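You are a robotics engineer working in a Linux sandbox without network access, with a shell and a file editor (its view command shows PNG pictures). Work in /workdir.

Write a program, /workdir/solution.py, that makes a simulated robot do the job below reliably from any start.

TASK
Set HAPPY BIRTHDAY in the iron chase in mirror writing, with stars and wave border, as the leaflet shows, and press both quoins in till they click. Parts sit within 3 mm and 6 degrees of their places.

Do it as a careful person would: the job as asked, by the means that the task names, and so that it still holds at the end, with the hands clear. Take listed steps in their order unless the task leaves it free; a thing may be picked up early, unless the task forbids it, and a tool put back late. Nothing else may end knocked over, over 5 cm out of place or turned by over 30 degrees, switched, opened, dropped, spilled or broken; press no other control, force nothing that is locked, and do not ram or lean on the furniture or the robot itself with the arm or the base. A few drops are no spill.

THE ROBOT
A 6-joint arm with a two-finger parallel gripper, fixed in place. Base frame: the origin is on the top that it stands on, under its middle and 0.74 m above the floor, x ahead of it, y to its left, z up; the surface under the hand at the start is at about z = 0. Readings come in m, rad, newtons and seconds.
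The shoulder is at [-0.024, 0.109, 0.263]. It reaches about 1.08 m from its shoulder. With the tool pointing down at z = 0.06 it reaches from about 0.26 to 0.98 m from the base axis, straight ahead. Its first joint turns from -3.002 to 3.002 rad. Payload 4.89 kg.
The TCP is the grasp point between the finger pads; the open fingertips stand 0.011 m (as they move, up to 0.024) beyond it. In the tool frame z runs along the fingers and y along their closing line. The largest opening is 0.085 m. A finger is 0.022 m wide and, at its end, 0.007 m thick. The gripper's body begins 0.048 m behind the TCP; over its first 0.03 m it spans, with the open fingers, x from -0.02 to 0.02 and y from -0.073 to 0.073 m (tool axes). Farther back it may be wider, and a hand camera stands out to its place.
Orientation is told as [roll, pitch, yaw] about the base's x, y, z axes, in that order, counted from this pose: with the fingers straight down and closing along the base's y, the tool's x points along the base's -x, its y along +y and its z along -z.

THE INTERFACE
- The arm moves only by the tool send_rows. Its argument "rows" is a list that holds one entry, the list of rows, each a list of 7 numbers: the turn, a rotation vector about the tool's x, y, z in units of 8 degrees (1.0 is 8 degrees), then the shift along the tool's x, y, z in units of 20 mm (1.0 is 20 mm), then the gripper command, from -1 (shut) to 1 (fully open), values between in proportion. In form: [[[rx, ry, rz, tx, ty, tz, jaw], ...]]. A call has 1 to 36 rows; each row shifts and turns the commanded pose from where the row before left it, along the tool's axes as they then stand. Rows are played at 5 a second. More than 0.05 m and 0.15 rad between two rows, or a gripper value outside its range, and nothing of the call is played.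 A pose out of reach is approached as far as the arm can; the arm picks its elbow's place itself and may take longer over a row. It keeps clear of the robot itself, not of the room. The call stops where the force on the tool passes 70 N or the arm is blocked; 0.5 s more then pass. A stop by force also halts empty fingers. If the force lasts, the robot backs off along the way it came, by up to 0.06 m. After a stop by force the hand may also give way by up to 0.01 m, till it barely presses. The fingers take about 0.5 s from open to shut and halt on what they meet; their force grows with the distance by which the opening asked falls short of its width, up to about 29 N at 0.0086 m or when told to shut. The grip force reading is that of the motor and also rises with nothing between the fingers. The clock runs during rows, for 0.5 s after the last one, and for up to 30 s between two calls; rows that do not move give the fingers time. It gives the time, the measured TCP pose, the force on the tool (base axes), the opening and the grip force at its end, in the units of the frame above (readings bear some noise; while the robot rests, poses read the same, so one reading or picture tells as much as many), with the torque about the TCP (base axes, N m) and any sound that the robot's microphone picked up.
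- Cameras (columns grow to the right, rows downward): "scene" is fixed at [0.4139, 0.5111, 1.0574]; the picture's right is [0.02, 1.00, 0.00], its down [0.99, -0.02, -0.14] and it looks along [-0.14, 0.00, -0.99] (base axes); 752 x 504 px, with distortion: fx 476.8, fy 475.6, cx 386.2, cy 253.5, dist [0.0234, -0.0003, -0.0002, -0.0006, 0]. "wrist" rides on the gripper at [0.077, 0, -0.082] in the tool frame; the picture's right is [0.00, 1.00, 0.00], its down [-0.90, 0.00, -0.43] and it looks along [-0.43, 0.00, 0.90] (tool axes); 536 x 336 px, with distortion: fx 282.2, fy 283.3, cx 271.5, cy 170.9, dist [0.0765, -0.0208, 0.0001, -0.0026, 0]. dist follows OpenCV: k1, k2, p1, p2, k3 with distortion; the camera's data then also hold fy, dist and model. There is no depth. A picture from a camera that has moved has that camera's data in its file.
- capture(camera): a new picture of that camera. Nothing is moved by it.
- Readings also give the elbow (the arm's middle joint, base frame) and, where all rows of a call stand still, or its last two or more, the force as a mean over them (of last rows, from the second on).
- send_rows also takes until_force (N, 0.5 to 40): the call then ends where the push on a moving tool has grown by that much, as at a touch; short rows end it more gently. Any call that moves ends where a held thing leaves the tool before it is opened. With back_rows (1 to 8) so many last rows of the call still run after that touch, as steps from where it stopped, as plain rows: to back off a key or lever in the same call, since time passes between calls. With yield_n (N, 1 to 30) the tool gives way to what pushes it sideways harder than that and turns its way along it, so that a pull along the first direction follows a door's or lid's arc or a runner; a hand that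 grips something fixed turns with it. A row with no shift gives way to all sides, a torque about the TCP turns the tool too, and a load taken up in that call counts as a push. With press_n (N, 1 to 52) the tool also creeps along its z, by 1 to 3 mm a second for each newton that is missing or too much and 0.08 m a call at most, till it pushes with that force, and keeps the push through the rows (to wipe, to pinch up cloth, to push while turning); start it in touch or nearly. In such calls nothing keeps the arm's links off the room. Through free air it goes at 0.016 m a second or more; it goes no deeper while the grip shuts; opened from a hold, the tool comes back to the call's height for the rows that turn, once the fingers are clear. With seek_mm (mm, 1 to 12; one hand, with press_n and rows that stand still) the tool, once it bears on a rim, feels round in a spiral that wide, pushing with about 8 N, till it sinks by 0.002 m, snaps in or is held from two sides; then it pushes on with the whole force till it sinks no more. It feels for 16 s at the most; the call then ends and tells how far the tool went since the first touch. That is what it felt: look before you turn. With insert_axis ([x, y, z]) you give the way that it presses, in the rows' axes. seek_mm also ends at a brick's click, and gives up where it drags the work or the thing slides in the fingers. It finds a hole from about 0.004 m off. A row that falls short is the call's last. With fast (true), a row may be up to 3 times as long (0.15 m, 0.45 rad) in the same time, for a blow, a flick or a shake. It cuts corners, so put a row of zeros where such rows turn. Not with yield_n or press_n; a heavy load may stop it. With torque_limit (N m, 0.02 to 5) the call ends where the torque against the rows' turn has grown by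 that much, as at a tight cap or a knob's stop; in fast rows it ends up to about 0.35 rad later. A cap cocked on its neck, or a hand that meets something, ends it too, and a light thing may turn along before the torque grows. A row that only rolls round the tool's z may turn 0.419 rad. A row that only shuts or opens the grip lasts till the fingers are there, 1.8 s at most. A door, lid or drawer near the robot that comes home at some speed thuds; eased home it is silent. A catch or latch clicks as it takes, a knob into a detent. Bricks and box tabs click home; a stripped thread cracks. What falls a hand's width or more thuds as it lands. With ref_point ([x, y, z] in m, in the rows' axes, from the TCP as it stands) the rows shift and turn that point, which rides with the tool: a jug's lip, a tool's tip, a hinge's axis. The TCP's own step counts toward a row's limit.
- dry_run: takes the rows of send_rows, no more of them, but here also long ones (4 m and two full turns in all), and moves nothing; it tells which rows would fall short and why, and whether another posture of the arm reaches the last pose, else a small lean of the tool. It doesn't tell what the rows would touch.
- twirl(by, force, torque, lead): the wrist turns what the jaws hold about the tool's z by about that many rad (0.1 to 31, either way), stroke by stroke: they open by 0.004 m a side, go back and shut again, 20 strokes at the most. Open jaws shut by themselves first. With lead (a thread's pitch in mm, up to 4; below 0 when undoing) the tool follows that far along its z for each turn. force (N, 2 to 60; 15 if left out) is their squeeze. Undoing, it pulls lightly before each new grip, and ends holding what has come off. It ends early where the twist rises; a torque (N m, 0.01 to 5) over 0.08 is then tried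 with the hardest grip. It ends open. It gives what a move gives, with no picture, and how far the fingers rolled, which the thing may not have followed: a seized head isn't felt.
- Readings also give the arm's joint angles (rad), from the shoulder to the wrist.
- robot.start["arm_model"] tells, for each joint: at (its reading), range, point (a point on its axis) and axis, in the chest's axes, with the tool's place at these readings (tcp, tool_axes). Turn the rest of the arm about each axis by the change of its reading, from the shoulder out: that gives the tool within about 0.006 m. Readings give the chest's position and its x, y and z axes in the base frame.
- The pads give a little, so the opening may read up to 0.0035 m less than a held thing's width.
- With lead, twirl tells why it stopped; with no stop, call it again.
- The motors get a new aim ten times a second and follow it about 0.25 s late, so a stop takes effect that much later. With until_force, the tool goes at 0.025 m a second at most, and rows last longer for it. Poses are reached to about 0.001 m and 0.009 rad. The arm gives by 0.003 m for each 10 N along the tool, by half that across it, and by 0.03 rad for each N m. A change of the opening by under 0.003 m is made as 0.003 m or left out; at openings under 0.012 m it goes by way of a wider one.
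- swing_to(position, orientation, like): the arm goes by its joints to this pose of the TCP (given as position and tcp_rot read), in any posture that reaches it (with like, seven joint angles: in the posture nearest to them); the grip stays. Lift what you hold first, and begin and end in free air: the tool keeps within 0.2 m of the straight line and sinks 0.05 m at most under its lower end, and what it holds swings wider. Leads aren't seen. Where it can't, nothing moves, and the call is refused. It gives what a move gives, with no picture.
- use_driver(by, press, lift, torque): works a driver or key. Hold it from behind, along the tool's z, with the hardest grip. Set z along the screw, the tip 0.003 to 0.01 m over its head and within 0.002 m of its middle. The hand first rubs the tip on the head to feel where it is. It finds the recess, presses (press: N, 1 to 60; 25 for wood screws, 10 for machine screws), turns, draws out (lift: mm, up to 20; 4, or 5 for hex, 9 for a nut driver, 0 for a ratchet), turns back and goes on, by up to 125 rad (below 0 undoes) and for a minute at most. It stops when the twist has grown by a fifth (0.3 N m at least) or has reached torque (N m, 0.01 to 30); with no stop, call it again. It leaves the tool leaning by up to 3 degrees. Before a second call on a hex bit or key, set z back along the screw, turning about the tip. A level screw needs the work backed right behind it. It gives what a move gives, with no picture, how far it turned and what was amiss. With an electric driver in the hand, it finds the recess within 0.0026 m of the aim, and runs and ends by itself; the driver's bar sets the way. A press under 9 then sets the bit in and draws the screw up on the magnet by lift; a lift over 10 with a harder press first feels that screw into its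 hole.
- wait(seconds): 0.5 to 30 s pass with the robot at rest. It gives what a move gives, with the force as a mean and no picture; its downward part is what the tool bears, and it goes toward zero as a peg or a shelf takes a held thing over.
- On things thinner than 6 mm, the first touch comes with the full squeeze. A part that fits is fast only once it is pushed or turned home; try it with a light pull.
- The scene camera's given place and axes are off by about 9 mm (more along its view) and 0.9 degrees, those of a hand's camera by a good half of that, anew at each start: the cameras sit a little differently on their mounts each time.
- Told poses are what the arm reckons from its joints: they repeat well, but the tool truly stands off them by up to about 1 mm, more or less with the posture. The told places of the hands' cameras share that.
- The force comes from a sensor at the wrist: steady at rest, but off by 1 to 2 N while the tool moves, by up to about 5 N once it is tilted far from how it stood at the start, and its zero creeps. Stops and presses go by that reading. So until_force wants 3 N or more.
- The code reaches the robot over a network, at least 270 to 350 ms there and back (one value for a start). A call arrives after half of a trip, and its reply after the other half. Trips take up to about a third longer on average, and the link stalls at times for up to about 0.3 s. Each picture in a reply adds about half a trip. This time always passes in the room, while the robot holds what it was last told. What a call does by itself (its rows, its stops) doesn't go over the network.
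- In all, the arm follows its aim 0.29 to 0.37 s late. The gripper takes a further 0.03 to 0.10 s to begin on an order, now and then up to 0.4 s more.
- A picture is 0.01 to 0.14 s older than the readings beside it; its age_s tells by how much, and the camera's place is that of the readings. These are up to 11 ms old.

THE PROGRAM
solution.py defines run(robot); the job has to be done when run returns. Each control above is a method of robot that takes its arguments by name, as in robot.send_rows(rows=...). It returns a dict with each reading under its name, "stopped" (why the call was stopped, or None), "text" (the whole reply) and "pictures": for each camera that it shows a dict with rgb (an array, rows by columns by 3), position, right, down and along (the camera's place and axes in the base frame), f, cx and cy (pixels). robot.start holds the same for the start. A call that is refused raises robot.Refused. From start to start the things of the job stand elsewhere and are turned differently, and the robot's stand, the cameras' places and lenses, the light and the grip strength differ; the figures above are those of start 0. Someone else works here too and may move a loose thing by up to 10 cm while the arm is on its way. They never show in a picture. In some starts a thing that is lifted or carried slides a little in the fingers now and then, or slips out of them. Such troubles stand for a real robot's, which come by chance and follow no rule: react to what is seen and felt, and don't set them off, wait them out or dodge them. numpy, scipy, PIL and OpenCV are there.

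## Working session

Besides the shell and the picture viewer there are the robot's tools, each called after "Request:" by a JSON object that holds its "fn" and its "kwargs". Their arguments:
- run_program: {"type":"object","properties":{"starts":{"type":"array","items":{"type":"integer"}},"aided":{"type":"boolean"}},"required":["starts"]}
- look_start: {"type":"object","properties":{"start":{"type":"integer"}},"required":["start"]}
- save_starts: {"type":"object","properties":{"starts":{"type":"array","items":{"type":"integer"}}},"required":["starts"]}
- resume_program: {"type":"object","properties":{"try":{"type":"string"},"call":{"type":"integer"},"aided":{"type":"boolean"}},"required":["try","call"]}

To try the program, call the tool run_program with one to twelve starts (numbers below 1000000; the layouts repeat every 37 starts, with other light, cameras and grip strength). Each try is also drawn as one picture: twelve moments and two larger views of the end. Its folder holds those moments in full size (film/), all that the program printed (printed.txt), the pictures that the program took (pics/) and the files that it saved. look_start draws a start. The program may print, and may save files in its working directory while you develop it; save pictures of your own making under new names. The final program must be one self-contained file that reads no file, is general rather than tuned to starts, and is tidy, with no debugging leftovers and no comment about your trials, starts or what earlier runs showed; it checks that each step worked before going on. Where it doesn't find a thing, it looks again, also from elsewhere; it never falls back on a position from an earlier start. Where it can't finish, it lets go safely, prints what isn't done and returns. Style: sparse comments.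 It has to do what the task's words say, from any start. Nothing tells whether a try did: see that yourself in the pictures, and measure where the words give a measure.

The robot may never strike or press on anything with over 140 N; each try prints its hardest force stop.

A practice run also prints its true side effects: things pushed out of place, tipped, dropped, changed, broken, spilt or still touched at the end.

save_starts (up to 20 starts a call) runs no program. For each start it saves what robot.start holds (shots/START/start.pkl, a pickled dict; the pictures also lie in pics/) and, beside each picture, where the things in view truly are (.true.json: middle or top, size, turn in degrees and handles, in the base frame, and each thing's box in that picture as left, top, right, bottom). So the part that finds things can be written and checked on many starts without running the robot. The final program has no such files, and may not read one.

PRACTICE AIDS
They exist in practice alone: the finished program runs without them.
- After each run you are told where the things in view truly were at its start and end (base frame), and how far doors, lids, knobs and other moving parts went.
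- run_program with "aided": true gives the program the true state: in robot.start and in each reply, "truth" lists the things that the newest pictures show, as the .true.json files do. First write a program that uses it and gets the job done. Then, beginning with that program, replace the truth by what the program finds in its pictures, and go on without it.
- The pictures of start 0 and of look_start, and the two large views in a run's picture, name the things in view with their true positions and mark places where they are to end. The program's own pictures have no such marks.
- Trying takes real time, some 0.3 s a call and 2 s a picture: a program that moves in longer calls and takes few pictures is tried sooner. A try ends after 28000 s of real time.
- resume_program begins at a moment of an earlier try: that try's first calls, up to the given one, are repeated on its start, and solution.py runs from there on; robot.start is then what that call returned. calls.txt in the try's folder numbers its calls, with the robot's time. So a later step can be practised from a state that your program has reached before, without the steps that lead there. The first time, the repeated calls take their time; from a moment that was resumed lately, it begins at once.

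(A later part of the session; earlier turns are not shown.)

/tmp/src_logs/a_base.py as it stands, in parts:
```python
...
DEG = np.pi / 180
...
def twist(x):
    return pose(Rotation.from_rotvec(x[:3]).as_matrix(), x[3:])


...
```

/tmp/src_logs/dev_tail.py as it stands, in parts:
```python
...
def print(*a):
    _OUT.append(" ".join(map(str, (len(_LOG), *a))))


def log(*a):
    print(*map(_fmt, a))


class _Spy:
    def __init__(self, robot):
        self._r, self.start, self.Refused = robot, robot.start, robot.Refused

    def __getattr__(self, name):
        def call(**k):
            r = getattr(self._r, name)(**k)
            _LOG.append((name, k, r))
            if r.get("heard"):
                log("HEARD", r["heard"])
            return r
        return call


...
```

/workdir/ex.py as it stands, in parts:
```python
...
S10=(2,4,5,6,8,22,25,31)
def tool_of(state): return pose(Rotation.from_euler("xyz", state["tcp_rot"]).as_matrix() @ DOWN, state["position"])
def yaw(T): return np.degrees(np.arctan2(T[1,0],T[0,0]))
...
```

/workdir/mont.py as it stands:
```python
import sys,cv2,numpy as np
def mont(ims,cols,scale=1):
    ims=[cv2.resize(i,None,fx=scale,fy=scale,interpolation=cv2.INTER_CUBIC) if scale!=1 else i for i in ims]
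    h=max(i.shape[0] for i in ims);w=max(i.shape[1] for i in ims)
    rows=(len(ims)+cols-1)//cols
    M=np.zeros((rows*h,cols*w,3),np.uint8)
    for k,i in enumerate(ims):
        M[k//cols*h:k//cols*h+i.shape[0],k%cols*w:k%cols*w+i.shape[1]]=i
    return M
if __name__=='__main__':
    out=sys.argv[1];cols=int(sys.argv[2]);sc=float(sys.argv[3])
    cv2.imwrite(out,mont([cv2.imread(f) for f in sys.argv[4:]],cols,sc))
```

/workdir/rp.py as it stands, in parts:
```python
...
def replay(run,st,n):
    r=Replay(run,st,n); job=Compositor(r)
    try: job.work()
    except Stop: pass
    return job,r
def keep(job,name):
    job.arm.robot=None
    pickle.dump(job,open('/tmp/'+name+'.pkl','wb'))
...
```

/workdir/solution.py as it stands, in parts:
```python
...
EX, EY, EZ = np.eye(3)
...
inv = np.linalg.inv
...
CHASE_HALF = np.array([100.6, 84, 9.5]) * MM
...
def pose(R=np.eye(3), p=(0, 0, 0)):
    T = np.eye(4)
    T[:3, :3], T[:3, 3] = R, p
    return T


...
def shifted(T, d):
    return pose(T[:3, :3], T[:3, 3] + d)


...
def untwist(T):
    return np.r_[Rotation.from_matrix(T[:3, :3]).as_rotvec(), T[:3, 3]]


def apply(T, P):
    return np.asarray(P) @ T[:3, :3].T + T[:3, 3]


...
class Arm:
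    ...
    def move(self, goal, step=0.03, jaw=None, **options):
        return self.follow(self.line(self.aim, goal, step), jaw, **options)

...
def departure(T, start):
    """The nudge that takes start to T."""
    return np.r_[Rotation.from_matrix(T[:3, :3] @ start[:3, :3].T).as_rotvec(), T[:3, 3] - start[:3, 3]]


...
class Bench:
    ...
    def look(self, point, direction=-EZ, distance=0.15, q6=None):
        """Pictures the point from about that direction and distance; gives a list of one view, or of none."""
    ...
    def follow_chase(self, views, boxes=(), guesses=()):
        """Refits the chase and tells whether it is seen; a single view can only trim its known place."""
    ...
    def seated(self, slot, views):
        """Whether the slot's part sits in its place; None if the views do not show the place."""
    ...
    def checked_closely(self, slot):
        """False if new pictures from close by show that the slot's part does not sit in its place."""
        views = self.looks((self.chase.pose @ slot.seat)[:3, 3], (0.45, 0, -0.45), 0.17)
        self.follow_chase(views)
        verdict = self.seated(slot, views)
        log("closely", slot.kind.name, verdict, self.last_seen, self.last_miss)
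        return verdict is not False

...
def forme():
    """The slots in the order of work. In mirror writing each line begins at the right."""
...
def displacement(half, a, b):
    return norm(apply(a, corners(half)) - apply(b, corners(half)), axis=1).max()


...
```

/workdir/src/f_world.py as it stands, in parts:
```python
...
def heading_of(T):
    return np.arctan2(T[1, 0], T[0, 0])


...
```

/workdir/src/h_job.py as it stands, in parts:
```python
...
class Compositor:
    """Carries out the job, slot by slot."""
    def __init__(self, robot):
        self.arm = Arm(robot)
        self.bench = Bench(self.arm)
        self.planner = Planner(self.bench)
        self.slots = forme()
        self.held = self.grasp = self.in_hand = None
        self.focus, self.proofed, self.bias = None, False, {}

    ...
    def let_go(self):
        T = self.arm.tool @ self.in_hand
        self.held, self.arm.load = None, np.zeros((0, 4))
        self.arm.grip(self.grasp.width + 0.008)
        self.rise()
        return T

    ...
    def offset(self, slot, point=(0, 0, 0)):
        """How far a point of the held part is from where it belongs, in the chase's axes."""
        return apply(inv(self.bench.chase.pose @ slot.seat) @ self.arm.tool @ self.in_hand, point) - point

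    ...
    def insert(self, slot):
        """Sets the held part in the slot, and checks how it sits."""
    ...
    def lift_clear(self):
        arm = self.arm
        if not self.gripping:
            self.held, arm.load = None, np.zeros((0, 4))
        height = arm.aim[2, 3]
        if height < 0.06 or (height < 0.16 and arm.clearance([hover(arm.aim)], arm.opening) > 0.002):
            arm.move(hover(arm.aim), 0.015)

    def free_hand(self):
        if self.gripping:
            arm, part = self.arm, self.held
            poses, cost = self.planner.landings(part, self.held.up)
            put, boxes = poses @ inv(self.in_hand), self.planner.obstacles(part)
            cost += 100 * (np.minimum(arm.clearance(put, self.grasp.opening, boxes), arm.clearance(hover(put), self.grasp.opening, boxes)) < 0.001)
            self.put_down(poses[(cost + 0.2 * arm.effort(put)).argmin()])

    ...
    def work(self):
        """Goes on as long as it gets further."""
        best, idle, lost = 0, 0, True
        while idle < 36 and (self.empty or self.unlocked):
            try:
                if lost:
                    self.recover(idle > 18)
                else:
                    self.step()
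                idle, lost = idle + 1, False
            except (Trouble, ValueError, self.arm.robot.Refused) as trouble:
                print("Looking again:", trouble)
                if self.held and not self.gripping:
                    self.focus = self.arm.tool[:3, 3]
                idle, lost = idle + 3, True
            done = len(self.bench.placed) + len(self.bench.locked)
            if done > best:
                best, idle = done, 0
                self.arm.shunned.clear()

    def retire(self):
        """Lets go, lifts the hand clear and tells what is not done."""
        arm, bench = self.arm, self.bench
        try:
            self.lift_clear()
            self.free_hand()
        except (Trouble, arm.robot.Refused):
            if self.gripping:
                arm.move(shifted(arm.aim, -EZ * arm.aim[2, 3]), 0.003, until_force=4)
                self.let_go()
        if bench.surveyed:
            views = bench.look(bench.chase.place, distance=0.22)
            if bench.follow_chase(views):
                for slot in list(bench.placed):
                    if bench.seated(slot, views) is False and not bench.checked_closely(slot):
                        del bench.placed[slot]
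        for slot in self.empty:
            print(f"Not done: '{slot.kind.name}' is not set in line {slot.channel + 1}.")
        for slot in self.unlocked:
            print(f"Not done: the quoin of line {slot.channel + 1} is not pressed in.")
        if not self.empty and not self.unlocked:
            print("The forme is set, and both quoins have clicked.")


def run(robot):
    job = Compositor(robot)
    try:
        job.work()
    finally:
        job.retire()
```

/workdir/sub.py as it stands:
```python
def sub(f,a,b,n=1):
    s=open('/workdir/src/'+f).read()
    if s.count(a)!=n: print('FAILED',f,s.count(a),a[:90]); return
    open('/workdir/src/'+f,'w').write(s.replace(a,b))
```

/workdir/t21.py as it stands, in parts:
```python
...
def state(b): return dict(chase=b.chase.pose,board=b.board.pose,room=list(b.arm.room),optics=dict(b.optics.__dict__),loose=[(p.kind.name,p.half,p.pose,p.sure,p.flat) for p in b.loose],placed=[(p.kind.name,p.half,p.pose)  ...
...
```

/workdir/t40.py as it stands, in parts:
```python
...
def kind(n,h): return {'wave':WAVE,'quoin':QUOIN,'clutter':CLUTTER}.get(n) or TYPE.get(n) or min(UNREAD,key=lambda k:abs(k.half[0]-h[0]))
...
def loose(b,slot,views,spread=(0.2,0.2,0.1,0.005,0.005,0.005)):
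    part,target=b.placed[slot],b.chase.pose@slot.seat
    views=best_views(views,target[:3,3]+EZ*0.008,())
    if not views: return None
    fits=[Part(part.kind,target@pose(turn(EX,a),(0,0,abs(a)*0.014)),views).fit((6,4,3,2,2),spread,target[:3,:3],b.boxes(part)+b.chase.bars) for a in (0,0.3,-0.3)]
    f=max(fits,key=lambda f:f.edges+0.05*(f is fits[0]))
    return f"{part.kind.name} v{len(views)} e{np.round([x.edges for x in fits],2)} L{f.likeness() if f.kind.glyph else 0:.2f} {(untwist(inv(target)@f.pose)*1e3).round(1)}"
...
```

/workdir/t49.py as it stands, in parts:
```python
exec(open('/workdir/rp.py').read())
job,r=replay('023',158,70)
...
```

```bash
cd /workdir && cat > /tmp/e2.py <<'EOF'
import sys
sys.path.insert(0, '/workdir')
from sub import sub
sub('h_job.py', "        self.slots = forme()\n", "        self.slots = forme()\n        self.setbacks = (Trouble, robot.Refused, ValueError, LookupError, ArithmeticError, cv2.error)\n")
sub('h_job.py', "            except (Trouble, ValueError, self.arm.robot.Refused) as trouble:", "            except self.setbacks as trouble:")
s = open('/workdir/src/h_job.py').read()
i = s.index("    def retire(self):")
s = s[:i] + '''    def retire(self):
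        """Puts down what is held, if need be right under the hand, and lifts the hand clear."""
        arm = self.arm
        try:
            self.lift_clear()
            self.free_hand()
        except self.setbacks:
            if self.gripping:
                arm.move(shifted(arm.aim, -EZ * arm.aim[2, 3]), 0.003, until_force=4)
                self.let_go()
            self.lift_clear()

    def last_look(self):
        bench = self.bench
        views = bench.look(bench.chase.place, distance=0.22) if bench.placed else []
        if views and bench.follow_chase(views):
            for slot in list(bench.placed):
                if bench.seated(slot, views) is False and not bench.checked_closely(slot):
                    del bench.placed[slot]

    def report(self):
        for slot in self.empty:
            print(f"Not done: '{slot.kind.name}' is not set in line {slot.channel + 1}.")
        for slot in self.unlocked:
            print(f"Not done: the quoin of line {slot.channel + 1} is not pressed in.")
        if not self.empty and not self.unlocked:
            print("The forme is set, and both quoins have clicked.")


def run(robot):
    job = Compositor(robot)
    for stage in (job.work, job.retire, job.last_look):
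        try:
            stage()
        except job.setbacks as trouble:
            print("Stopped short:", trouble)
    job.report()
'''
open('/workdir/src/h_job.py', 'w').write(s)

s = open('/workdir/src/dev_tail.py').read()
wrap = '''
def _wrap(cls, name, before=None, after=None):
    inner = getattr(cls, name)

    def outer(self, *a, **k):
        memo = before(self, *a, **k) if before else None
        try:
            out = inner(self, *a, **k)
        except Exception as e:
            if not isinstance(e, Trouble) and name in ("step", "recover"):
                log("EXC", traceback.format_exc())
            raise
        if after:
            after(self, out, memo, *a, **k)
        return out
    setattr(cls, name, outer)


_LAST = {}
_wrap(Part, "shown", after=lambda s, out, m: _LAST.update(seen=s))
_wrap(Compositor, "step")
_wrap(Compositor, "recover", lambda s, *a: log("trouble", float(s.arm.state["time"])),
      lambda s, out, m, *a: [log("part", p, apply(inv(s.bench.board.pose), p.place), p.pose[2, :3]) for p in s.bench.loose])
_wrap(Bench, "confirm", lambda s, p, v: p.pose, lambda s, out, m, p, v: v and log("confirm", p.kind.name, out, _LAST.get("seen"), untwist(inv(m) @ _LAST["seen"].pose)))
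_wrap(Bench, "seated", after=lambda s, out, m, slot, v: out is not None and log("seated", slot.kind.name, len(v), out, _LAST.get("seen"), untwist(inv(s.chase.pose @ slot.seat) @ _LAST["seen"].pose)))
_wrap(Bench, "misread", after=lambda s, out, m, p, v: out and log("MISREAD", p))
_wrap(Bench, "follow_chase", lambda s, *a, **k: s.chase.pose, lambda s, out, m, *a, **k: (not out or displacement(CHASE_HALF, m, s.chase.pose) > 0.001) and log("chase", out, untwist(inv(m) @ s.chase.pose)))
_wrap(Arm, "back_out", lambda s, p: log("BACK OUT", s.state["text"][:400], np.array(s.state["joint angles"]).tolist()))
_wrap(Compositor, "take", lambda s, p, g: log("take", p, p.pose[2, :3], apply(inv(s.bench.board.pose), p.place), "lean", float(-(p.pose @ g.tool)[2, 2]), "ASKEW" * bool(g.askew)),
      lambda s, out, m, p, g: log("grip", out, float(s.arm.opening)))
_wrap(Compositor, "inspect", lambda s: s.in_hand, lambda s, out, m: m is not s.in_hand and log("SLID", departure(s.in_hand, m)))
_wrap(Compositor, "put_down", lambda s, T: log("shift to", T[2, :3], apply(inv(s.bench.board.pose), T[:3, 3])), lambda s, out, m, T: log("staged", s.bench.loose[-1], s.bench.loose[-1].up))
_wrap(Compositor, "push", lambda s, p, a, b: log("shove", p, p.pose[2, :3], apply(inv(s.bench.board.pose), p.place), (b - a)[:3, 3]))
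_wrap(Compositor, "sink", after=lambda s, out, m, slot, h, p: log("sink", out, s.offset(slot, p), s.arm.state["force"]))
_wrap(Compositor, "slide", after=lambda s, out, m, slot: log("slide", out, s.offset(slot)))
_wrap(Compositor, "lay_wave", after=lambda s, out, m, slot: log("down", out, s.offset(slot)))
_wrap(Compositor, "press", after=lambda s, out, m, slot: log("pressed", s.bench.locked))


class _Spy:'''
s = s.replace("\nclass _Spy:", wrap)
open('/workdir/src/dev_tail.py', 'w').write(s)
EOF
python3 /tmp/e2.py; ./build.sh; python3 und.py solution.py; wc -l solution.py; ./build.sh dev; cat tr.sh; cat rp.py | head -50
```

```text
undefined {}
unused {'run': 2036, 'lettering': 430, '_': 358}
2043 solution.py
#!/bin/bash
# troubles of a run
r=$1; shift
for d in runs/${r}_start*; do echo "== $d"; [ -f $d/out.txt ] && grep -h "Looking again\|SLID\|MISREAD\|ASKEW\|SHUN\|BACK OUT\|Trying\|shove\|short\|Traceback\|Not done\|^[0-9]* time" $d/out.txt | cut -c1-120 | awk '{k=$0; sub(/^[0-9]+ /,"",k); c[k]++; if(c[k]==1){o[++n]=k}; f[k]=f[k]","$1} END{for(i=1;i<=n;i++)print substr(f[o[i]],2,40),"|",o[i]}'; done
# replay of a logged run: feeds logged replies to the current code until a call differs / index n
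exec(open('/workdir/ex.py').read())
import builtins
def log(*a): pass
class Stop(Exception): pass
class Replay:
    class Refused(Exception): pass
    def __init__(s,run,st,n):
        s.start,s.L=rl(run,st); s.i=0; s.n=n
    def __getattr__(s,name):
        def call(**k):
            if s.i>=s.n: raise Stop()
            n,kk,r=s.L[s.i]
            if n!=name: print('DIFF',s.i,n,name); raise Stop()
            if n=='send_rows' and (np.shape(k['rows'])!=np.shape(kk['rows']) or np.abs(np.array(k['rows'])-kk['rows']).max()>0.05): print('DIFF rows',s.i); raise Stop()
            s.i+=1; return r
        return call
def replay(run,st,n):
    r=Replay(run,st,n); job=Compositor(r)
    try: job.work()
    except Stop: pass
    return job,r
def keep(job,name):
    job.arm.robot=None
    pickle.dump(job,open('/tmp/'+name+'.pkl','wb'))
class Dummy:
    class Refused(Exception): pass
    def __init__(s,st): s.start=st
def bench_from(run,s,n,upto=None):
    st=pickle.load(open(f'shots/{s%37}/start.pkl','rb'));arm=Arm(Dummy(st));b=Bench(arm)
    P={k:picture(f) for k,f in pics(run,s).items() if k<=n}
    b.board=Board(find_board(P[1]))
    def view(p):
        t=View(p,b.optics).told@inv(b.mount);return View(p,b.optics,(t,0.085))
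    b.all={k:view(p) for k,p in P.items() if k>1};b.view=view
    V=b.views=[v for k,v in b.all.items() if k<=(upto or n)]
    b.board.views=V
    learn_colours(V,b.optics,b.board.pose)
    calibrate(V,b.optics,[b.board],(40,40,40,30,30,20,20,12,12,8,8,5))
    b.chase=find_chase(V,b.board.pose)
    calibrate(V,b.optics,[b.board,b.chase],(6,5,4,3,3,2,2))
    arm.room=room_boxes(b.board.pose,find_leaflet(V,b.board.pose));b.surveyed=True
    return b
```

Request:
{"fn": "run_program", "kwargs": {"starts": [302,321,309,332,326,311], "aided": true}}

```text
start 302: the program ran to its end; ended at 1465 s after 545 calls; force stops 0; side effects: none; picture: runs/026_start302/film.png
truly, at the start (base frame, m): iron chase middle [0.21, -0.535, 0.017], turned 177.0 degrees; star block middle [0.44, -0.256, 0.021], turned -170.0 degrees; letter h block middle [0.367, -0.428, 0.021], turned -144.0 degrees; letter a block middle [0.225, -0.782, 0.021], turned -96.0 degrees; letter p block middle [0.274, -0.194, 0.021], turned 99.0 degrees; letter p block middle [0.285, -0.41, 0.021], turned 148.0 degrees; letter y block middle [0.365, -0.942, 0.017], turned 11.0 degrees; star block middle [0.31, -0.856, 0.021], turned -128.0 degrees; letter b block middle [0.378, -0.713, 0.021], turned 69.0 degrees; letter i block middle [0.255, -0.241, 0.021], turned -112.0 degrees; letter r block middle [0.273, -0.911, 0.021], turned -85.0 degrees; letter t block middle [0.156, -0.386, 0.012], turned -178.0 degrees; letter h block middle [0.234, -0.716, 0.021], turned -41.0 degrees; letter d block middle [0.154, -0.291, 0.017], turned 123.0 degrees; letter a block middle [0.203, -0.819, 0.021], turned -92.0 degrees; letter y block middle [0.414, -0.201, 0.021], turned -58.0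 degrees
truly, at the end (base frame, m): iron chase middle [0.209, -0.536, 0.017], turned 177.0 degrees; star block middle [0.254, -0.583, 0.028], turned 177.0 degrees; letter h block middle [0.203, -0.529, 0.027], turned 177.0 degrees; letter a block middle [0.177, -0.58, 0.027], turned 177.0 degrees; letter p block middle [0.214, -0.581, 0.028], turned 177.0 degrees; letter p block middle [0.195, -0.58, 0.027], turned 177.0 degrees; letter y block middle [0.258, -0.531, 0.028], turned 177.0 degrees; star block middle [0.139, -0.578, 0.026], turned 177.0 degrees; letter b block middle [0.139, -0.526, 0.026], turned 177.0 degrees; letter i block middle [0.153, -0.527, 0.026], turned 177.0 degrees; letter r block middle [0.169, -0.527, 0.027], turned 177.0 degrees; letter t block middle [0.187, -0.528, 0.027], turned 177.0 degrees; letter h block middle [0.159, -0.579, 0.027], turned 177.0 degrees; letter d block middle [0.221, -0.53, 0.028], turned 177.0 degrees; letter a block middle [0.238, -0.53, 0.028], turned 177.0 degrees; letter y block middle [0.234, -0.583, 0.028], turned 177.0 degrees
2 troubles; 545 The forme is set, and both quoins have clicked. 545 time 1463.8 cpu 271 calls 545 pictures 145

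start 321: the program ran to its end; ended at 1795 s after 622 calls; force stops 0; side effects: none; picture: runs/026_start321/film.png
truly, at the start (base frame, m): iron chase middle [0.202, 0.59, 0.019], turned 45.0 degrees; star block middle [-0.093, 0.469, 0.021], turned -119.0 degrees; letter h block middle [-0.006, 0.584, 0.021], turned 0.0 degrees; letter a block middle [0.431, 0.728, 0.021], turned -15.0 degrees; letter p block middle [0.023, 0.379, 0.021], turned -82.0 degrees; letter p block middle [0.083, 0.642, 0.021], turned 7.0 degrees; letter y block middle [0.309, 0.9, 0.021], turned -141.0 degrees; star block middle [0.466, 0.861, 0.018], turned -68.0 degrees; letter b block middle [0.29, 0.785, 0.021], turned -48.0 degrees; letter i block middle [0.248, 0.454, 0.006], turned 124.0 degrees; letter r block middle [0.399, 0.891, 0.021], turned -103.0 degrees; letter t block middle [0.175, 0.422, 0.021], turned -167.0 degrees; letter h block middle [0.353, 0.654, 0.021], turned 31.0 degrees; letter d block middle [-0.017, 0.409, 0.021], turned -104.0 degrees; letter a block middle [0.449, 0.786, 0.021], turned 12.0 degrees; letter y block middle [-0.112, 0.422, 0.021], turned 117.0 degrees
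truly, at the end (base frame, m): iron chase middle [0.202, 0.591, 0.019], turned 45.0 degrees; star block middle [0.218, 0.671, 0.029], turned 45.0 degrees; letter h block middle [0.21, 0.59, 0.029], turned 45.0 degrees; letter a block middle [0.191, 0.644, 0.029], turned 45.0 degrees; letter p block middle [0.164, 0.618, 0.029], turned 45.0 degrees; letter p block middle [0.178, 0.631, 0.029], turned 45.0 degrees; letter y block middle [0.172, 0.552, 0.029], turned 45.0 degrees; star block middle [0.136, 0.589, 0.029], turned 45.0 degrees; letter b block middle [0.256, 0.636, 0.029], turned 45.0 degrees; letter i block middle [0.246, 0.626, 0.029], turned -135.0 degrees; letter r block middle [0.234, 0.614, 0.029], turned 45.0 degrees; letter t block middle [0.222, 0.602, 0.029], turned 45.0 degrees; letter h block middle [0.204, 0.657, 0.029], turned 45.0 degrees; letter d block middle [0.198, 0.578, 0.029], turned 45.0 degrees; letter a block middle [0.186, 0.566, 0.029], turned 45.0 degrees; letter y block middle [0.15, 0.604, 0.029], turned 45.0 degrees
3 troubles; 622 The forme is set, and both quoins have clicked. 622 time 1794.5 cpu 436 calls 622 pictures 171

start 309: the program ran to its end; ended at 1294 s after 513 calls; force stops 0; side effects: none; picture: runs/026_start309/film.png
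truly, at the start (base frame, m): iron chase middle [0.459, -0.163, 0.017], turned 134.0 degrees; star block middle [0.446, 0.148, 0.021], turned 104.0 degrees; letter h block middle [0.532, 0.071, 0.021], turned -62.0 degrees; letter a block middle [0.641, -0.323, 0.021], turned -51.0 degrees; letter p block middle [0.324, -0.201, 0.012], turned 83.0 degrees; letter p block middle [0.445, 0.007, 0.021], turned 137.0 degrees; letter y block middle [0.769, -0.401, 0.021], turned 175.0 degrees; star block middle [0.88, -0.222, 0.018], turned -85.0 degrees; letter b block middle [0.651, -0.096, 0.021], turned 178.0 degrees; letter i block middle [0.277, 0.115, 0.021], turned -83.0 degrees; letter r block middle [0.822, -0.339, 0.021], turned -140.0 degrees; letter h block middle [0.674, -0.359, 0.021], turned 165.0 degrees; letter d block middle [0.296, -0.045, 0.021], turned -141.0 degrees; letter a block middle [0.725, -0.443, 0.021], turned -134.0 degrees; letter y block middle [0.4, 0.202, 0.021], turned -132.0 degrees; wave border middle [0.699, -0.062, 0.021], turned -46.0 degrees
truly, at the end (base frame, m): iron chase middle [0.459, -0.163, 0.017], turned 134.0 degrees; star block middle [0.379, -0.146, 0.027], turned 134.0 degrees; letter h block middle [0.393, -0.16, 0.027], turned 134.0 degrees; letter a block middle [0.405, -0.173, 0.027], turned 134.0 degrees; letter p block middle [0.418, -0.186, 0.027], turned 134.0 degrees; letter p block middle [0.431, -0.2, 0.027], turned 134.0 degrees; letter y block middle [0.497, -0.193, 0.028], turned 134.0 degrees; star block middle [0.459, -0.229, 0.027], turned 134.0 degrees; letter b block middle [0.415, -0.108, 0.028], turned 134.0 degrees; letter i block middle [0.425, -0.118, 0.028], turned -46.0 degrees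; letter r block middle [0.436, -0.13, 0.028], turned 134.0 degrees; letter t block middle [0.448, -0.143, 0.028], turned 134.0 degrees; letter h block middle [0.46, -0.155, 0.028], turned 134.0 degrees; letter d block middle [0.472, -0.167, 0.028], turned 134.0 degrees; letter a block middle [0.484, -0.18, 0.028], turned 134.0 degrees; letter y block middle [0.445, -0.214, 0.027], turned 134.0 degrees
3 troubles; 513 The forme is set, and both quoins have clicked. 513 time 1293.1 cpu 192 calls 513 pictures 128

start 332: the program ran to its end; ended at 1038 s after 426 calls; force stops 0; side effects: none; picture: runs/026_start332/film.png
truly, at the start (base frame, m): iron chase middle [0.201, 0.59, 0.019], turned 45.0 degrees; star block middle [-0.086, 0.503, 0.021], turned -173.0 degrees; letter h block middle [0.013, 0.559, 0.021], turned 166.0 degrees; letter a block middle [0.425, 0.732, 0.021], turned 128.0 degrees; letter p block middle [0.164, 0.346, 0.012], turned 64.0 degrees; letter p block middle [0.087, 0.723, 0.021], turned 59.0 degrees; letter y block middle [0.3, 0.863, 0.021], turned 58.0 degrees; star block middle [0.402, 0.773, 0.021], turned -112.0 degrees; letter b block middle [0.205, 0.778, 0.021], turned 88.0 degrees; letter i block middle [0.236, 0.439, 0.006], turned -117.0 degrees; letter r block middle [0.424, 0.871, 0.021], turned -107.0 degrees; letter t block middle [0.009, 0.332, 0.021], turned -13.0 degrees; letter h block middle [0.366, 0.639, 0.021], turned 35.0 degrees; letter d block middle [0.019, 0.278, 0.021], turned 103.0 degrees; letter a block middle [0.502, 0.805, 0.021], turned -42.0 degrees; letter y block middle [-0.104, 0.387, 0.021], turned 128.0 degrees
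truly, at the end (base frame, m): iron chase middle [0.202, 0.591, 0.019], turned 45.0 degrees; star block middle [0.136, 0.589, 0.029], turned 45.0 degrees; letter h block middle [0.21, 0.59, 0.029], turned 45.0 degrees; letter a block middle [0.191, 0.644, 0.029], turned 45.0 degrees; letter p block middle [0.164, 0.618, 0.029], turned 45.0 degrees; letter p block middle [0.178, 0.631, 0.029], turned 45.0 degrees; letter y block middle [0.15, 0.604, 0.029], turned 45.0 degrees; star block middle [0.217, 0.671, 0.029], turned 45.0 degrees; letter b block middle [0.256, 0.636, 0.029], turned 45.0 degrees; letter i block middle [0.245, 0.626, 0.029], turned -135.0 degrees; letter r block middle [0.234, 0.614, 0.029], turned 45.0 degrees; letter t block middle [0.222, 0.602, 0.029], turned 45.0 degrees; letter h block middle [0.203, 0.657, 0.029], turned 45.0 degrees; letter d block middle [0.198, 0.578, 0.029], turned 45.0 degrees; letter a block middle [0.185, 0.566, 0.029], turned 45.0 degrees; letter y block middle [0.172, 0.552, 0.029], turned 45.0 degrees
0 troubles; 426 The forme is set, and both quoins have clicked. 426 time 1037.9 cpu 164 calls 426 pictures 105

start 326: the program ran to its end; ended at 1249 s after 492 calls; force stops 0; side effects: none; picture: runs/026_start326/film.png
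truly, at the start (base frame, m): iron chase middle [0.532, -0.251, 0.019], turned 17.0 degrees; letter h block middle [0.701, -0.073, 0.021], turned 27.0 degrees; letter a block middle [0.712, -0.394, 0.021], turned -51.0 degrees; letter p block middle [0.334, 0.057, 0.021], turned -89.0 degrees; letter p block middle [0.532, -0.013, 0.021], turned 66.0 degrees; letter y block middle [0.778, -0.412, 0.021], turned 129.0 degrees; star block middle [0.909, -0.332, 0.021], turned 134.0 degrees; letter b block middle [0.777, -0.192, 0.021], turned 138.0 degrees; letter i block middle [0.33, -0.009, 0.021], turned 70.0 degrees; letter r block middle [0.839, -0.302, 0.021], turned -82.0 degrees; letter t block middle [0.298, -0.039, 0.021], turned -117.0 degrees; letter h block middle [0.797, -0.504, 0.021], turned 150.0 degrees; letter d block middle [0.378, -0.143, 0.021], turned -35.0 degrees; letter a block middle [0.595, -0.413, 0.012], turned 166.0 degrees; wave border middle [0.682, -0.11, 0.021], turned -45.0 degrees; spring quoin middle [0.608, -0.009, 0.018], turned -80.0 degrees
truly, at the end (base frame, m): iron chase middle [0.533, -0.251, 0.019], turned 17.0 degrees; star block middle [0.584, -0.188, 0.029], turned 17.0 degrees; letter h block middle [0.54, -0.256, 0.029], turned 17.0 degrees; letter a block middle [0.507, -0.266, 0.029], turned 17.0 degrees; letter p block middle [0.512, -0.21, 0.029], turned 17.0 degrees; letter p block middle [0.531, -0.204, 0.029], turned 17.0 degrees; letter y block middle [0.494, -0.216, 0.029], turned 17.0 degrees; star block middle [0.474, -0.222, 0.029], turned 17.0 degrees; letter b block middle [0.602, -0.237, 0.029], turned 17.0 degrees; letter i block middle [0.588, -0.241, 0.029], turned -163.0 degrees; letter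 r block middle [0.573, -0.246, 0.029], turned 17.0 degrees; letter t block middle [0.556, -0.251, 0.029], turned 17.0 degrees; letter h block middle [0.565, -0.194, 0.029], turned 17.0 degrees; letter d block middle [0.523, -0.261, 0.029], turned 17.0 degrees; letter a block middle [0.548, -0.199, 0.029], turned 17.0 degrees; letter y block middle [0.488, -0.272, 0.029], turned 17.0 degrees
0 troubles; 492 The forme is set, and both quoins have clicked. 492 time 1248.1 cpu 224 calls 492 pictures 121

start 311: the program ran to its end; ended at 2546 s after 929 calls; force stops 0; side effects: type y1 on the floor; picture: runs/026_start311/film.png
truly, at the start (base frame, m): iron chase middle [0.528, -0.305, 0.019], turned -125.0 degrees; star block middle [0.42, -0.058, 0.021], turned -39.0 degrees; letter h block middle [0.511, -0.108, 0.021], turned 54.0 degrees; letter a block middle [0.696, -0.517, 0.021], turned 40.0 degrees; letter p block middle [0.276, -0.362, 0.012], turned -38.0 degrees; letter p block middle [0.449, -0.12, 0.021], turned 97.0 degrees; letter y block middle [0.853, -0.311, 0.01], turned 4.0 degrees; star block middle [0.837, -0.515, 0.011], turned 114.0 degrees; letter b block middle [0.732, -0.365, 0.021], turned 71.0 degrees; letter i block middle [0.205, -0.094, 0.021], turned -68.0 degrees; letter r block middle [0.764, -0.458, 0.021], turned 13.0 degrees; letter t block middle [0.328, -0.25, 0.017], turned -39.0 degrees; letter h block middle [0.602, -0.424, 0.021], turned -45.0 degrees; letter d block middle [0.345, -0.047, 0.021], turned -73.0 degrees; letter a block middle [0.759, -0.572, 0.017], turned -90.0 degrees; letter y block middle [0.448, 0.042, 0.021], turned -31.0 degrees
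truly, at the end (base frame, m): iron chase middle [0.528, -0.305, 0.019], turned -125.0 degrees; star block middle [0.525, -0.387, 0.029], turned -125.0 degrees; letter h block middle [0.519, -0.306, 0.029], turned -125.0 degrees; letter a block middle [0.547, -0.356, 0.029], turned -125.0 degrees; letter p block middle [0.558, -0.341, 0.029], turned -125.0 degrees; letter p block middle [0.569, -0.325, 0.029], turned -125.0 degrees; star block middle [0.593, -0.292, 0.029], turned -125.0 degrees; letter b block middle [0.482, -0.358, 0.029], turned -125.0 degrees; letter i block middle [0.49, -0.347, 0.029], turned -125.0 degrees; letter r block middle [0.5, -0.334, 0.029], turned -125.0 degrees; letter t block middle [0.509, -0.319, 0.029], turned -125.0 degrees; letter h block middle [0.537, -0.371, 0.029], turned -125.0 degrees; letter d block middle [0.529, -0.291, 0.029], turned -125.0 degrees; letter a block middle [0.54, -0.277, 0.029], turned -125.0 degrees; letter y block middle [0.58, -0.309, 0.029], turned -125.0 degrees; wave border middle [0.592, -0.112, 0.021], turned -55.0 degrees
12 troubles; 929 Not done: the quoin of line 2 is not pressed in. 929 time 2545.5 cpu 623 calls 929 pictures 342
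```

```bash
cd /workdir && ./tr.sh 026; grep -n -v " part \| seated \| confirm .* True\| sink True\| slide True" runs/026_start311/out.txt | cut -c1-200 | head -150
```

```text
== runs/026_start302
198 | Looking again: stopped in row 4: the held thing left the tool; the commanded pose is now the measured one
211 | Looking again: 'I' is not where it was
380 | shove <wave e0.19 L0.00 v5 > [   0.3 -896.5 -443.1] [-179.9  158.8    4.6] [ -0.6 168.    0. ]
406 | SLID [-0.  72.1  0.  -0.3  0.  -1.2]
423 | SLID [-0.  35.   0.  -0.7  0.  -0. ]
545 | time 1463.8 cpu 271 calls 545 pictures 145
== runs/026_start309
256 | take <T e0.75 L0.94 v4 sure flat > [  -0.    0. 1000.] [-280.3 -254.5    7. ] lean 0.77 ASKEW
264,276,288 | Looking again: something is in the way of putting a part down
513 | time 1293.1 cpu 192 calls 513 pictures 128
== runs/026_start311
20,20 | Trying another viewpoint: no free path
156 | Looking again: stopped in row 4: the held thing left the tool; the commanded pose is now the measured one
229 | Looking again: stopped in row 36: the held thing left the tool; the commanded pose is now the measured one
290 | Looking again: 'B' is not found
509,556,603,650,697,744,791,838,885 | Looking again: 'Y' is not found
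929 | Not done: 'Y' is not set in line 2.
929 | Not done: 'wave' is not set in line 3.
929 | Not done: 'quoin' is not set in line 1.
929 | Not done: 'quoin' is not set in line 2.
929 | Not done: the quoin of line 1 is not pressed in.
929 | Not done: the quoin of line 2 is not pressed in.
929 | time 2545.5 cpu 623 calls 929 pictures 342
== runs/026_start321
352 | shove <wave e0.00 L0.00 v3 sure flat > [  -0. 1000.    0.] [ 19.5 163.4   4. ] [93.1 87.8  0. ]
373 | shove <wave e0.33 L0.00 v4 sure flat > [   0. 1000.   -0.] [139.4 160.7   4. ] [27.5 26.2  0. ]
411,430,449 | Looking again: 'wave' cannot be taken where it lies
478 | SLID [ 0.  63.8 -0.  -0.5  0.  -1.1]
497 | SLID [-0.  30.3  0.   0.8  0.   0.1]
622 | time 1794.5 cpu 436 calls 622 pictures 171
== runs/026_start326
492 | time 1248.1 cpu 224 calls 492 pictures 121
== runs/026_start332
426 | time 1037.9 cpu 164 calls 426 pictures 105
1:0 trouble 0.0m
2:20 Trying another viewpoint: no free path
3:20 Trying another viewpoint: no free path
24:78 take <* e0.55 L0.94 v5 sure flat > [   0.    0. 1000.] [-221.7   44.6   16. ] lean 0.98 
26:83 grip True 21.3m
27:83 shift to [   0.    0. 1000.] [  30. -240.    7.]
28:91 staged <* e0.60 L0.99 v1 sure flat > [   0.    0. 1000.]
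29:91 take <* e0.60 L0.99 v1 sure flat > [   0.    0. 1000.] [  30.7 -240.6    7. ] lean 1.00 
31:96 grip True 33.8m
35:105 take <H e0.47 L0.90 v3 sure flat > [  -0.    0. 1000.] [164.7 -84.6  16. ] lean 1.00 
37:110 grip True 33.8m
41:121 take <A e0.54 L0.94 v3 sure flat > [   0.    0. 1000.] [298. -84.  16.] lean 1.00 
43:126 grip True 33.8m
47:135 take <P e0.64 L0.93 v4 sure flat > [   0.   -0. 1000.] [-108.9 -271.7    7. ] lean 1.00 
49:140 grip True 33.8m
53:151 take <P e0.74 L0.96 v4 sure flat > [  -0.   -0. 1000.] [-157.7   21.8   16. ] lean 0.98 
55:156 Looking again: stopped in row 4: the held thing left the tool; the commanded pose is now the measured one
56:156 trouble 480.20
68:165 confirm Y False <Y e0.94 L0.00 v1 flat > [ 0.   0.  -6.9 -0.1  0.8 -0. ]
86:167 take <P e0.72 L0.96 v3 sure flat > [   0.   -0. 1000.] [-152.4   24.5   16. ] lean 0.98 
88:172 grip True 33.8m
89:172 shift to [   0.    0. 1000.] [-150.   -0.   16.]
90:180 staged <P e0.87 L0.99 v1 sure flat > [   0.   -0. 1000.]
91:180 take <P e0.87 L0.99 v1 sure flat > [   0.   -0. 1000.] [-149.7    0.4   16. ] lean 1.00 
93:185 grip True 33.8m
97:195 take <Y e0.80 L0.99 v1 sure flat > [   0.    0. 1000.] [-273.2  135.1   16. ] lean 0.77 
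99:200 grip True 20.5m
100:200 shift to [   0.    0. 1000.] [  60. -240.    7.]
101:208 staged <Y e0.91 L0.99 v1 sure flat > [   0.    0. 1000.]
102:208 take <Y e0.91 L0.99 v1 sure flat > [   0.    0. 1000.] [  61.9 -239.5    7. ] lean 0.98 
104:213 grip True 33.8m
108:222 take <?18 e0.61 v3 sure flat > [-1000.     0.    -0.] [262.9 173.5   4.3] lean 0.98 
110:228 grip True 23.2m
111:228 shift to [-1000.     0.     0.] [  60.  -240.     4.2]
112:229 HEARD thud
113:229 Looking again: stopped in row 36: the held thing left the tool; the commanded pose is now the measured one
114:229 trouble 703.50
115:230 HEARD thud, thud
141:237 take <?15 e0.52 v3 sure flat > [-1000.    -0.     0.] [394.8  15.9   3. ] lean 0.98 
143:242 grip True 33.8m
144:242 shift to [-1000.     0.     0.] [  60. -240.    3.]
145:254 staged <* e0.50 L0.85 v3 sure flat > [-1000.     0.     0.]
146:254 take <* e0.50 L0.85 v3 sure flat > [-1000.     0.     0.] [  62.8 -240.     6. ] lean 0.50 
147:256 confirm * False <* e0.00 L0.00 v1 flat > [22.4 -0.   0.   0.  -0.5  1.4]
149:262 grip True 33.8m
150:262 shift to [   0.    0. 1000.] [  60. -240.    7.]
151:270 staged <* e0.72 L0.99 v1 sure flat > [   0.   -0. 1000.]
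152:270 take <* e0.72 L0.99 v1 sure flat > [   0.   -0. 1000.] [  60.7 -238.7    7. ] lean 0.98 
154:275 grip True 33.8m
158:290 Looking again: 'B' is not found
159:290 trouble 870.50
190:331 take <B e0.78 L0.95 v2 sure flat > [  -0.    0. 1000.] [278.7  95.5  16. ] lean 0.98 
192:336 grip True 16.7m
193:336 shift to [   0.    0. 1000.] [270. -90.  16.]
194:344 staged <B e0.79 L0.98 v1 sure flat > [   0.   -0. 1000.]
195:344 take <B e0.79 L0.98 v1 sure flat > [   0.   -0. 1000.] [269.5 -91.2  16. ] lean 1.00 
197:349 grip True 33.8m
201:360 take <I e0.83 L0.87 v4 sure flat > [   0.   -0. 1000.] [-348.8 -132.1   16. ] lean 0.77 
203:365 grip True 33.8m
204:365 shift to [   0.    0. 1000.] [-150.   -0.   16.]
205:373 staged <I e0.97 L0.99 v1 sure flat > [   0.   -0. 1000.]
206:373 take <I e0.97 L0.99 v1 sure flat > [  -0.    0. 1000.] [-150.     0.5   16. ] lean 1.00 
208:378 grip True 33.8m
212:388 take <R e0.67 L0.88 v3 sure flat > [   0.    0. 1000.] [303.7   5.4  16. ] lean 1.00 
214:394 grip True 33.8m
218:407 take <T e0.73 L0.90 v4 sure > [ 82.8 375.8 923. ] [-151.2 -156.2   11.9] lean 0.92 
220:412 grip True 34.6m
224:421 take <H e0.81 L0.96 v4 sure flat > [   0.    0. 1000.] [-122.9   73.7   16. ] lean 0.87 
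226:426 grip True 33.8m
227:426 shift to [   0.    0. 1000.] [-150.   -0.   16.]
228:434 staged <H e0.84 L0.97 v1 sure flat > [   0.   -0. 1000.]
229:434 take <H e0.84 L0.97 v1 sure flat > [   0.   -0. 1000.] [-149.9    0.8   16. ] lean 1.00 
231:439 grip True 33.8m
235:448 take <D e0.87 L0.97 v1 sure flat > [   0.    0. 1000.] [-283.    -0.1   16. ] lean 1.00 
237:453 grip True 16.7m
238:453 shift to [   0.    0. 1000.] [-150.   -0.   16.]
239:461 staged <D e0.89 L0.99 v1 sure flat > [   0.    0. 1000.]
240:461 take <D e0.89 L0.99 v1 sure flat > [   0.    0. 1000.] [-148.9   -0.8   16. ] lean 1.00 
242:466 grip True 33.8m
246:475 take <A e0.57 L0.83 v4 sure > [-238.5 -251.6  938. ] [381.7 -79.2  11.6] lean 0.94 
248:480 grip True 17.5m
249:480 shift to [   0.    0. 1000.] [270. -90.  16.]
250:488 staged <A e0.84 L0.99 v1 sure flat > [  -0.    0. 1000.]
251:488 take <A e0.84 L0.99 v1 sure flat > [  -0.    0. 1000.] [271.1 -90.2  16. ] lean 0.98 
253:493 grip True 33.8m
257:509 Looking again: 'Y' is not found
258:509 trouble 1426.00
284:556 Looking again: 'Y' is not found
285:556 trouble 1556.20
311:603 Looking again: 'Y' is not found
312:603 trouble 1686.00
338:650 Looking again: 'Y' is not found
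339:650 trouble 1810.70
365:697 Looking again: 'Y' is not found
366:697 trouble 1932.60
392:744 Looking again: 'Y' is not found
393:744 trouble 2053.30
419:791 Looking again: 'Y' is not found
420:791 trouble 2179.80
446:838 Looking again: 'Y' is not found
447:838 trouble 2300.50
473:885 Looking again: 'Y' is not found
474:885 trouble 2424.80
514:929 Not done: 'Y' is not set in line 2.
515:929 Not done: 'wave' is not set in line 3.
516:929 Not done: 'quoin' is not set in line 1.
517:929 Not done: 'quoin' is not set in line 2.
518:929 Not done: the quoin of line 1 is not pressed in.
519:929 Not done: the quoin of line 2 is not pressed in.
520:929 time 2545.5 cpu 623 calls 929 pictures 342
```

View /workdir/runs/026_start311/film.png

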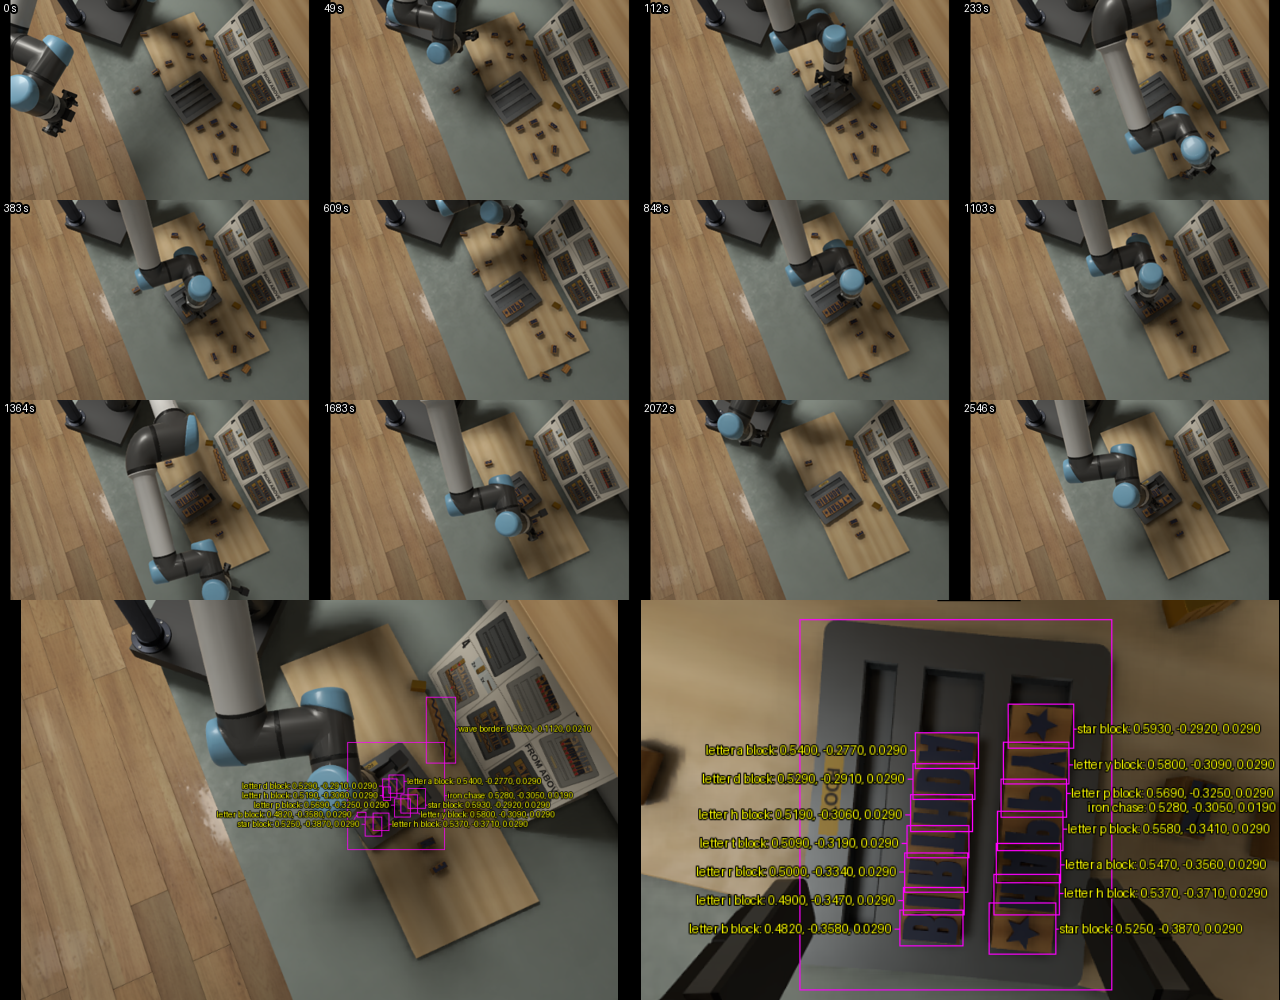

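```bash
cd /workdir && export OMP_NUM_THREADS=1 && cat ex.py | head -40; cat > t52.py <<'EOF'
exec(open('/workdir/rp.py').read())
job,r=replay(26,311,228)
print(r.i)
b=job.bench;arm=job.arm
B=b.board.pose
print('board',B[:3,3],np.degrees(heading_of(B)))
n,k,res=r.L[228]
T=arm.aim
for row in k['rows'][0]:
    T=T@twist(np.r_[np.array(row[:3])*8*DEG,np.array(row[3:6])*0.02])
    print((apply(inv(B),T[:3,3])*1e3).round(), T[:3,2].round(2))
print(res['text'][:600]); print(apply(inv(B),res['position'])*1e3)
print('origin',apply(inv(B),arm.model.origin))
keep(job,'j311')
EOF
time python3 t52.py
```

```text
import sys,glob,os,time
os.chdir('/workdir')
SRC=os.environ.get('SRC','src');exec(''.join(open(SRC+'/'+f).read() for f in sorted(os.listdir(SRC)) if f[1]=='_'))
import pickle
from mont import mont
def save(n,im): cv2.imwrite('v/'+n+'.png',np.ascontiguousarray(im[...,::-1]) if im.ndim==3 else im)
def load(s,run='010'): return pickle.load(open(f'runs/{run}_start{s}/log.pkl','rb'))
S10=(2,4,5,6,8,22,25,31)
def tool_of(state): return pose(Rotation.from_euler("xyz", state["tcp_rot"]).as_matrix() @ DOWN, state["position"])
def yaw(T): return np.degrees(np.arctan2(T[1,0],T[0,0]))
np.set_printoptions(precision=3,suppress=True,linewidth=150)
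def overlay(v,body,size=None,scale=2,name=None):
    im=v.rgb if name is None else np.dstack([cv2.normalize(getattr(v,name),None,0,255,cv2.NORM_MINMAX).astype(np.uint8)]*3)
    im=cv2.resize(im,None,fx=scale,fy=scale,interpolation=cv2.INTER_CUBIC)
    for b in body if isinstance(body,list) else [body]:
        for o in ([b.kind.outline]+([b.kind.glyph] if b.kind.glyph else []) if hasattr(b,'kind') else [b.OUTLINE]+([b.RIMS] if hasattr(b,'RIMS') else [])):
            P,_,_=o.visible(b.pose,v)
            for u in (v.project(P)+.5)*scale-.5:cv2.circle(im,tuple(u.round().astype(int)),0,(0,255,0),-1)
    if size:
        c=(v.project(b.place)*scale).astype(int);im=cv2.getRectSubPix(im,(size[0]*scale,size[1]*scale),(float(c[0]),float(c[1])))
    return im
import json
def pics(run,s):
    d=f'runs/{run}_start{s}';F=sorted(f for f in glob.glob(d+'/pics/*.png') if not os.path.basename(f).startswith('000_'))
    F.sort(key=lambda f:int(os.path.basename(f).split('_')[0]))
    N=[int(l.split()[0]) for l in open(d+'/calls.txt') if 'capture' in l]
    return dict(zip(N,F))
def picture(f): return dict(json.load(open(f[:-3]+'json')),rgb=cv2.imread(f)[...,::-1].copy())
def rl(run,s):
    st,L=pickle.load(open(f'runs/{run}_start{s}/log.pkl','rb'));P=pics(run,s)
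    for i,(n,k,r) in enumerate(L):
        if n=='capture':r['pictures'][k['camera']]['rgb']=cv2.imread(P[i+1])[...,::-1].copy()
    return st,L
def view_at(L,i,o):
    a=[r for n,k,r in L[:i] if 'position' in r][-1]
    return View(L[i][2]['pictures']['wrist'],o,(tool_of(a),a['opening']))Traceback (most recent call last):
  File "/workdir/t52.py", line 2, in <module>
    job,r=replay(26,311,228)
          ~~~~~~^^^^^^^^^^^^
  File "<string>", line 19, in replay
  File "<string>", line 9, in __init__
  File "<string>", line 30, in rl
FileNotFoundError: [Errno 2] No such file or directory: 'runs/26_start311/log.pkl'

real	0m0.607s
user	0m0.434s
sys	0m0.068s
```

```bash
cd /workdir && export OMP_NUM_THREADS=1 && sed -i "s/replay(26,311/replay('026',311/" t52.py && time python3 t52.py
```

```text
Trying another viewpoint: no free path
Trying another viewpoint: no free path
Looking again: stopped in row 4: the held thing left the tool; the commanded pose is now the measured one
228
board [ 0.545 -0.248  0.005] -45.02336817389642
[274. 164.  92.] [-0.01  0.16 -0.99]
[285. 154. 103.] [ 0.02  0.16 -0.99]
[296. 143. 115.] [ 0.05  0.15 -0.99]
[307. 133. 126.] [ 0.08  0.14 -0.99]
[317. 122. 138.] [ 0.11  0.13 -0.99]
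[327. 110. 150.] [ 0.14  0.12 -0.98]
[337.  99. 163.] [ 0.17  0.11 -0.98]
[347.  87. 175.] [ 0.2   0.1  -0.98]
[356.  75. 188.] [ 0.23  0.08 -0.97]
[364.  62. 201.] [ 0.25  0.07 -0.96]
[372.  50. 214.] [ 0.28  0.06 -0.96]
[380.  37. 227.] [ 0.31  0.04 -0.95]
[387.  24. 240.] [ 0.33  0.03 -0.94]
[394.  10. 254.] [ 0.36  0.01 -0.93]
[401.  -3. 268.] [ 0.38 -0.01 -0.92]
[407. -17. 282.] [ 0.4  -0.03 -0.91]
[412. -30. 295.] [ 0.43 -0.04 -0.9 ]
[417. -44. 310.] [ 0.45 -0.06 -0.89]
[422. -58. 324.] [ 0.47 -0.08 -0.88]
[426. -72. 338.] [ 0.49 -0.1  -0.87]
[430. -87. 353.] [ 0.51 -0.12 -0.85]
[ 433. -101.  367.] [ 0.53 -0.14 -0.84]
[ 435. -115.  382.] [ 0.54 -0.16 -0.82]
[ 437. -129.  396.] [ 0.56 -0.18 -0.81]
[ 439. -144.  411.] [ 0.58 -0.2  -0.79]
[ 440. -158.  426.] [ 0.59 -0.23 -0.77]
[ 441. -172.  441.] [ 0.6  -0.25 -0.76]
[ 437. -177.  430.] [ 0.59 -0.24 -0.77]
[ 433. -181.  420.] [ 0.58 -0.24 -0.78]
[ 429. -186.  409.] [ 0.57 -0.23 -0.79]
[ 424. -190.  399.] [ 0.55 -0.23 -0.8 ]
[ 419. -194.  388.] [ 0.54 -0.22 -0.81]
[ 414. -198.  377.] [ 0.53 -0.21 -0.82]
[ 408. -202.  367.] [ 0.52 -0.21 -0.83]
[ 402. -206.  356.] [ 0.5  -0.2  -0.84]
[ 396. -209.  346.] [ 0.49 -0.19 -0.85]
time: 703.5
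position: [0.6847, -0.6776, 0.361]
tcp_rot: [0.562, -0.118, -1.763]
force: [0.5, -1.4, -1.4]
moment: [0.17, -0.06, 0.09]
opening: 0.0
grip_force: 27.1
joint angles: [-1.065, 0.831, 0.0, 0.815, 2.11, 1.22, 0.749]
elbow: [0.219, -0.2711, 0.5491]
joints allow a turn about the tool's z of: [2.269, -3.665]
chest position: [-0.0002, 0.0001, 0.2629]
chest axes: [[1.0, 0.0, 0.0], [0.0, 1.0, 0.0], [0.0, 0.0, 1.0]]
heard: thud
stopped in row 36: the held thing left the tool; the commanded pose is now the measured one
[ 402.72  -205.324  356.501]
origin [-0.518 -0.167  0.258]
real	1m54.300s
user	1m51.264s
sys	0m2.968s
```

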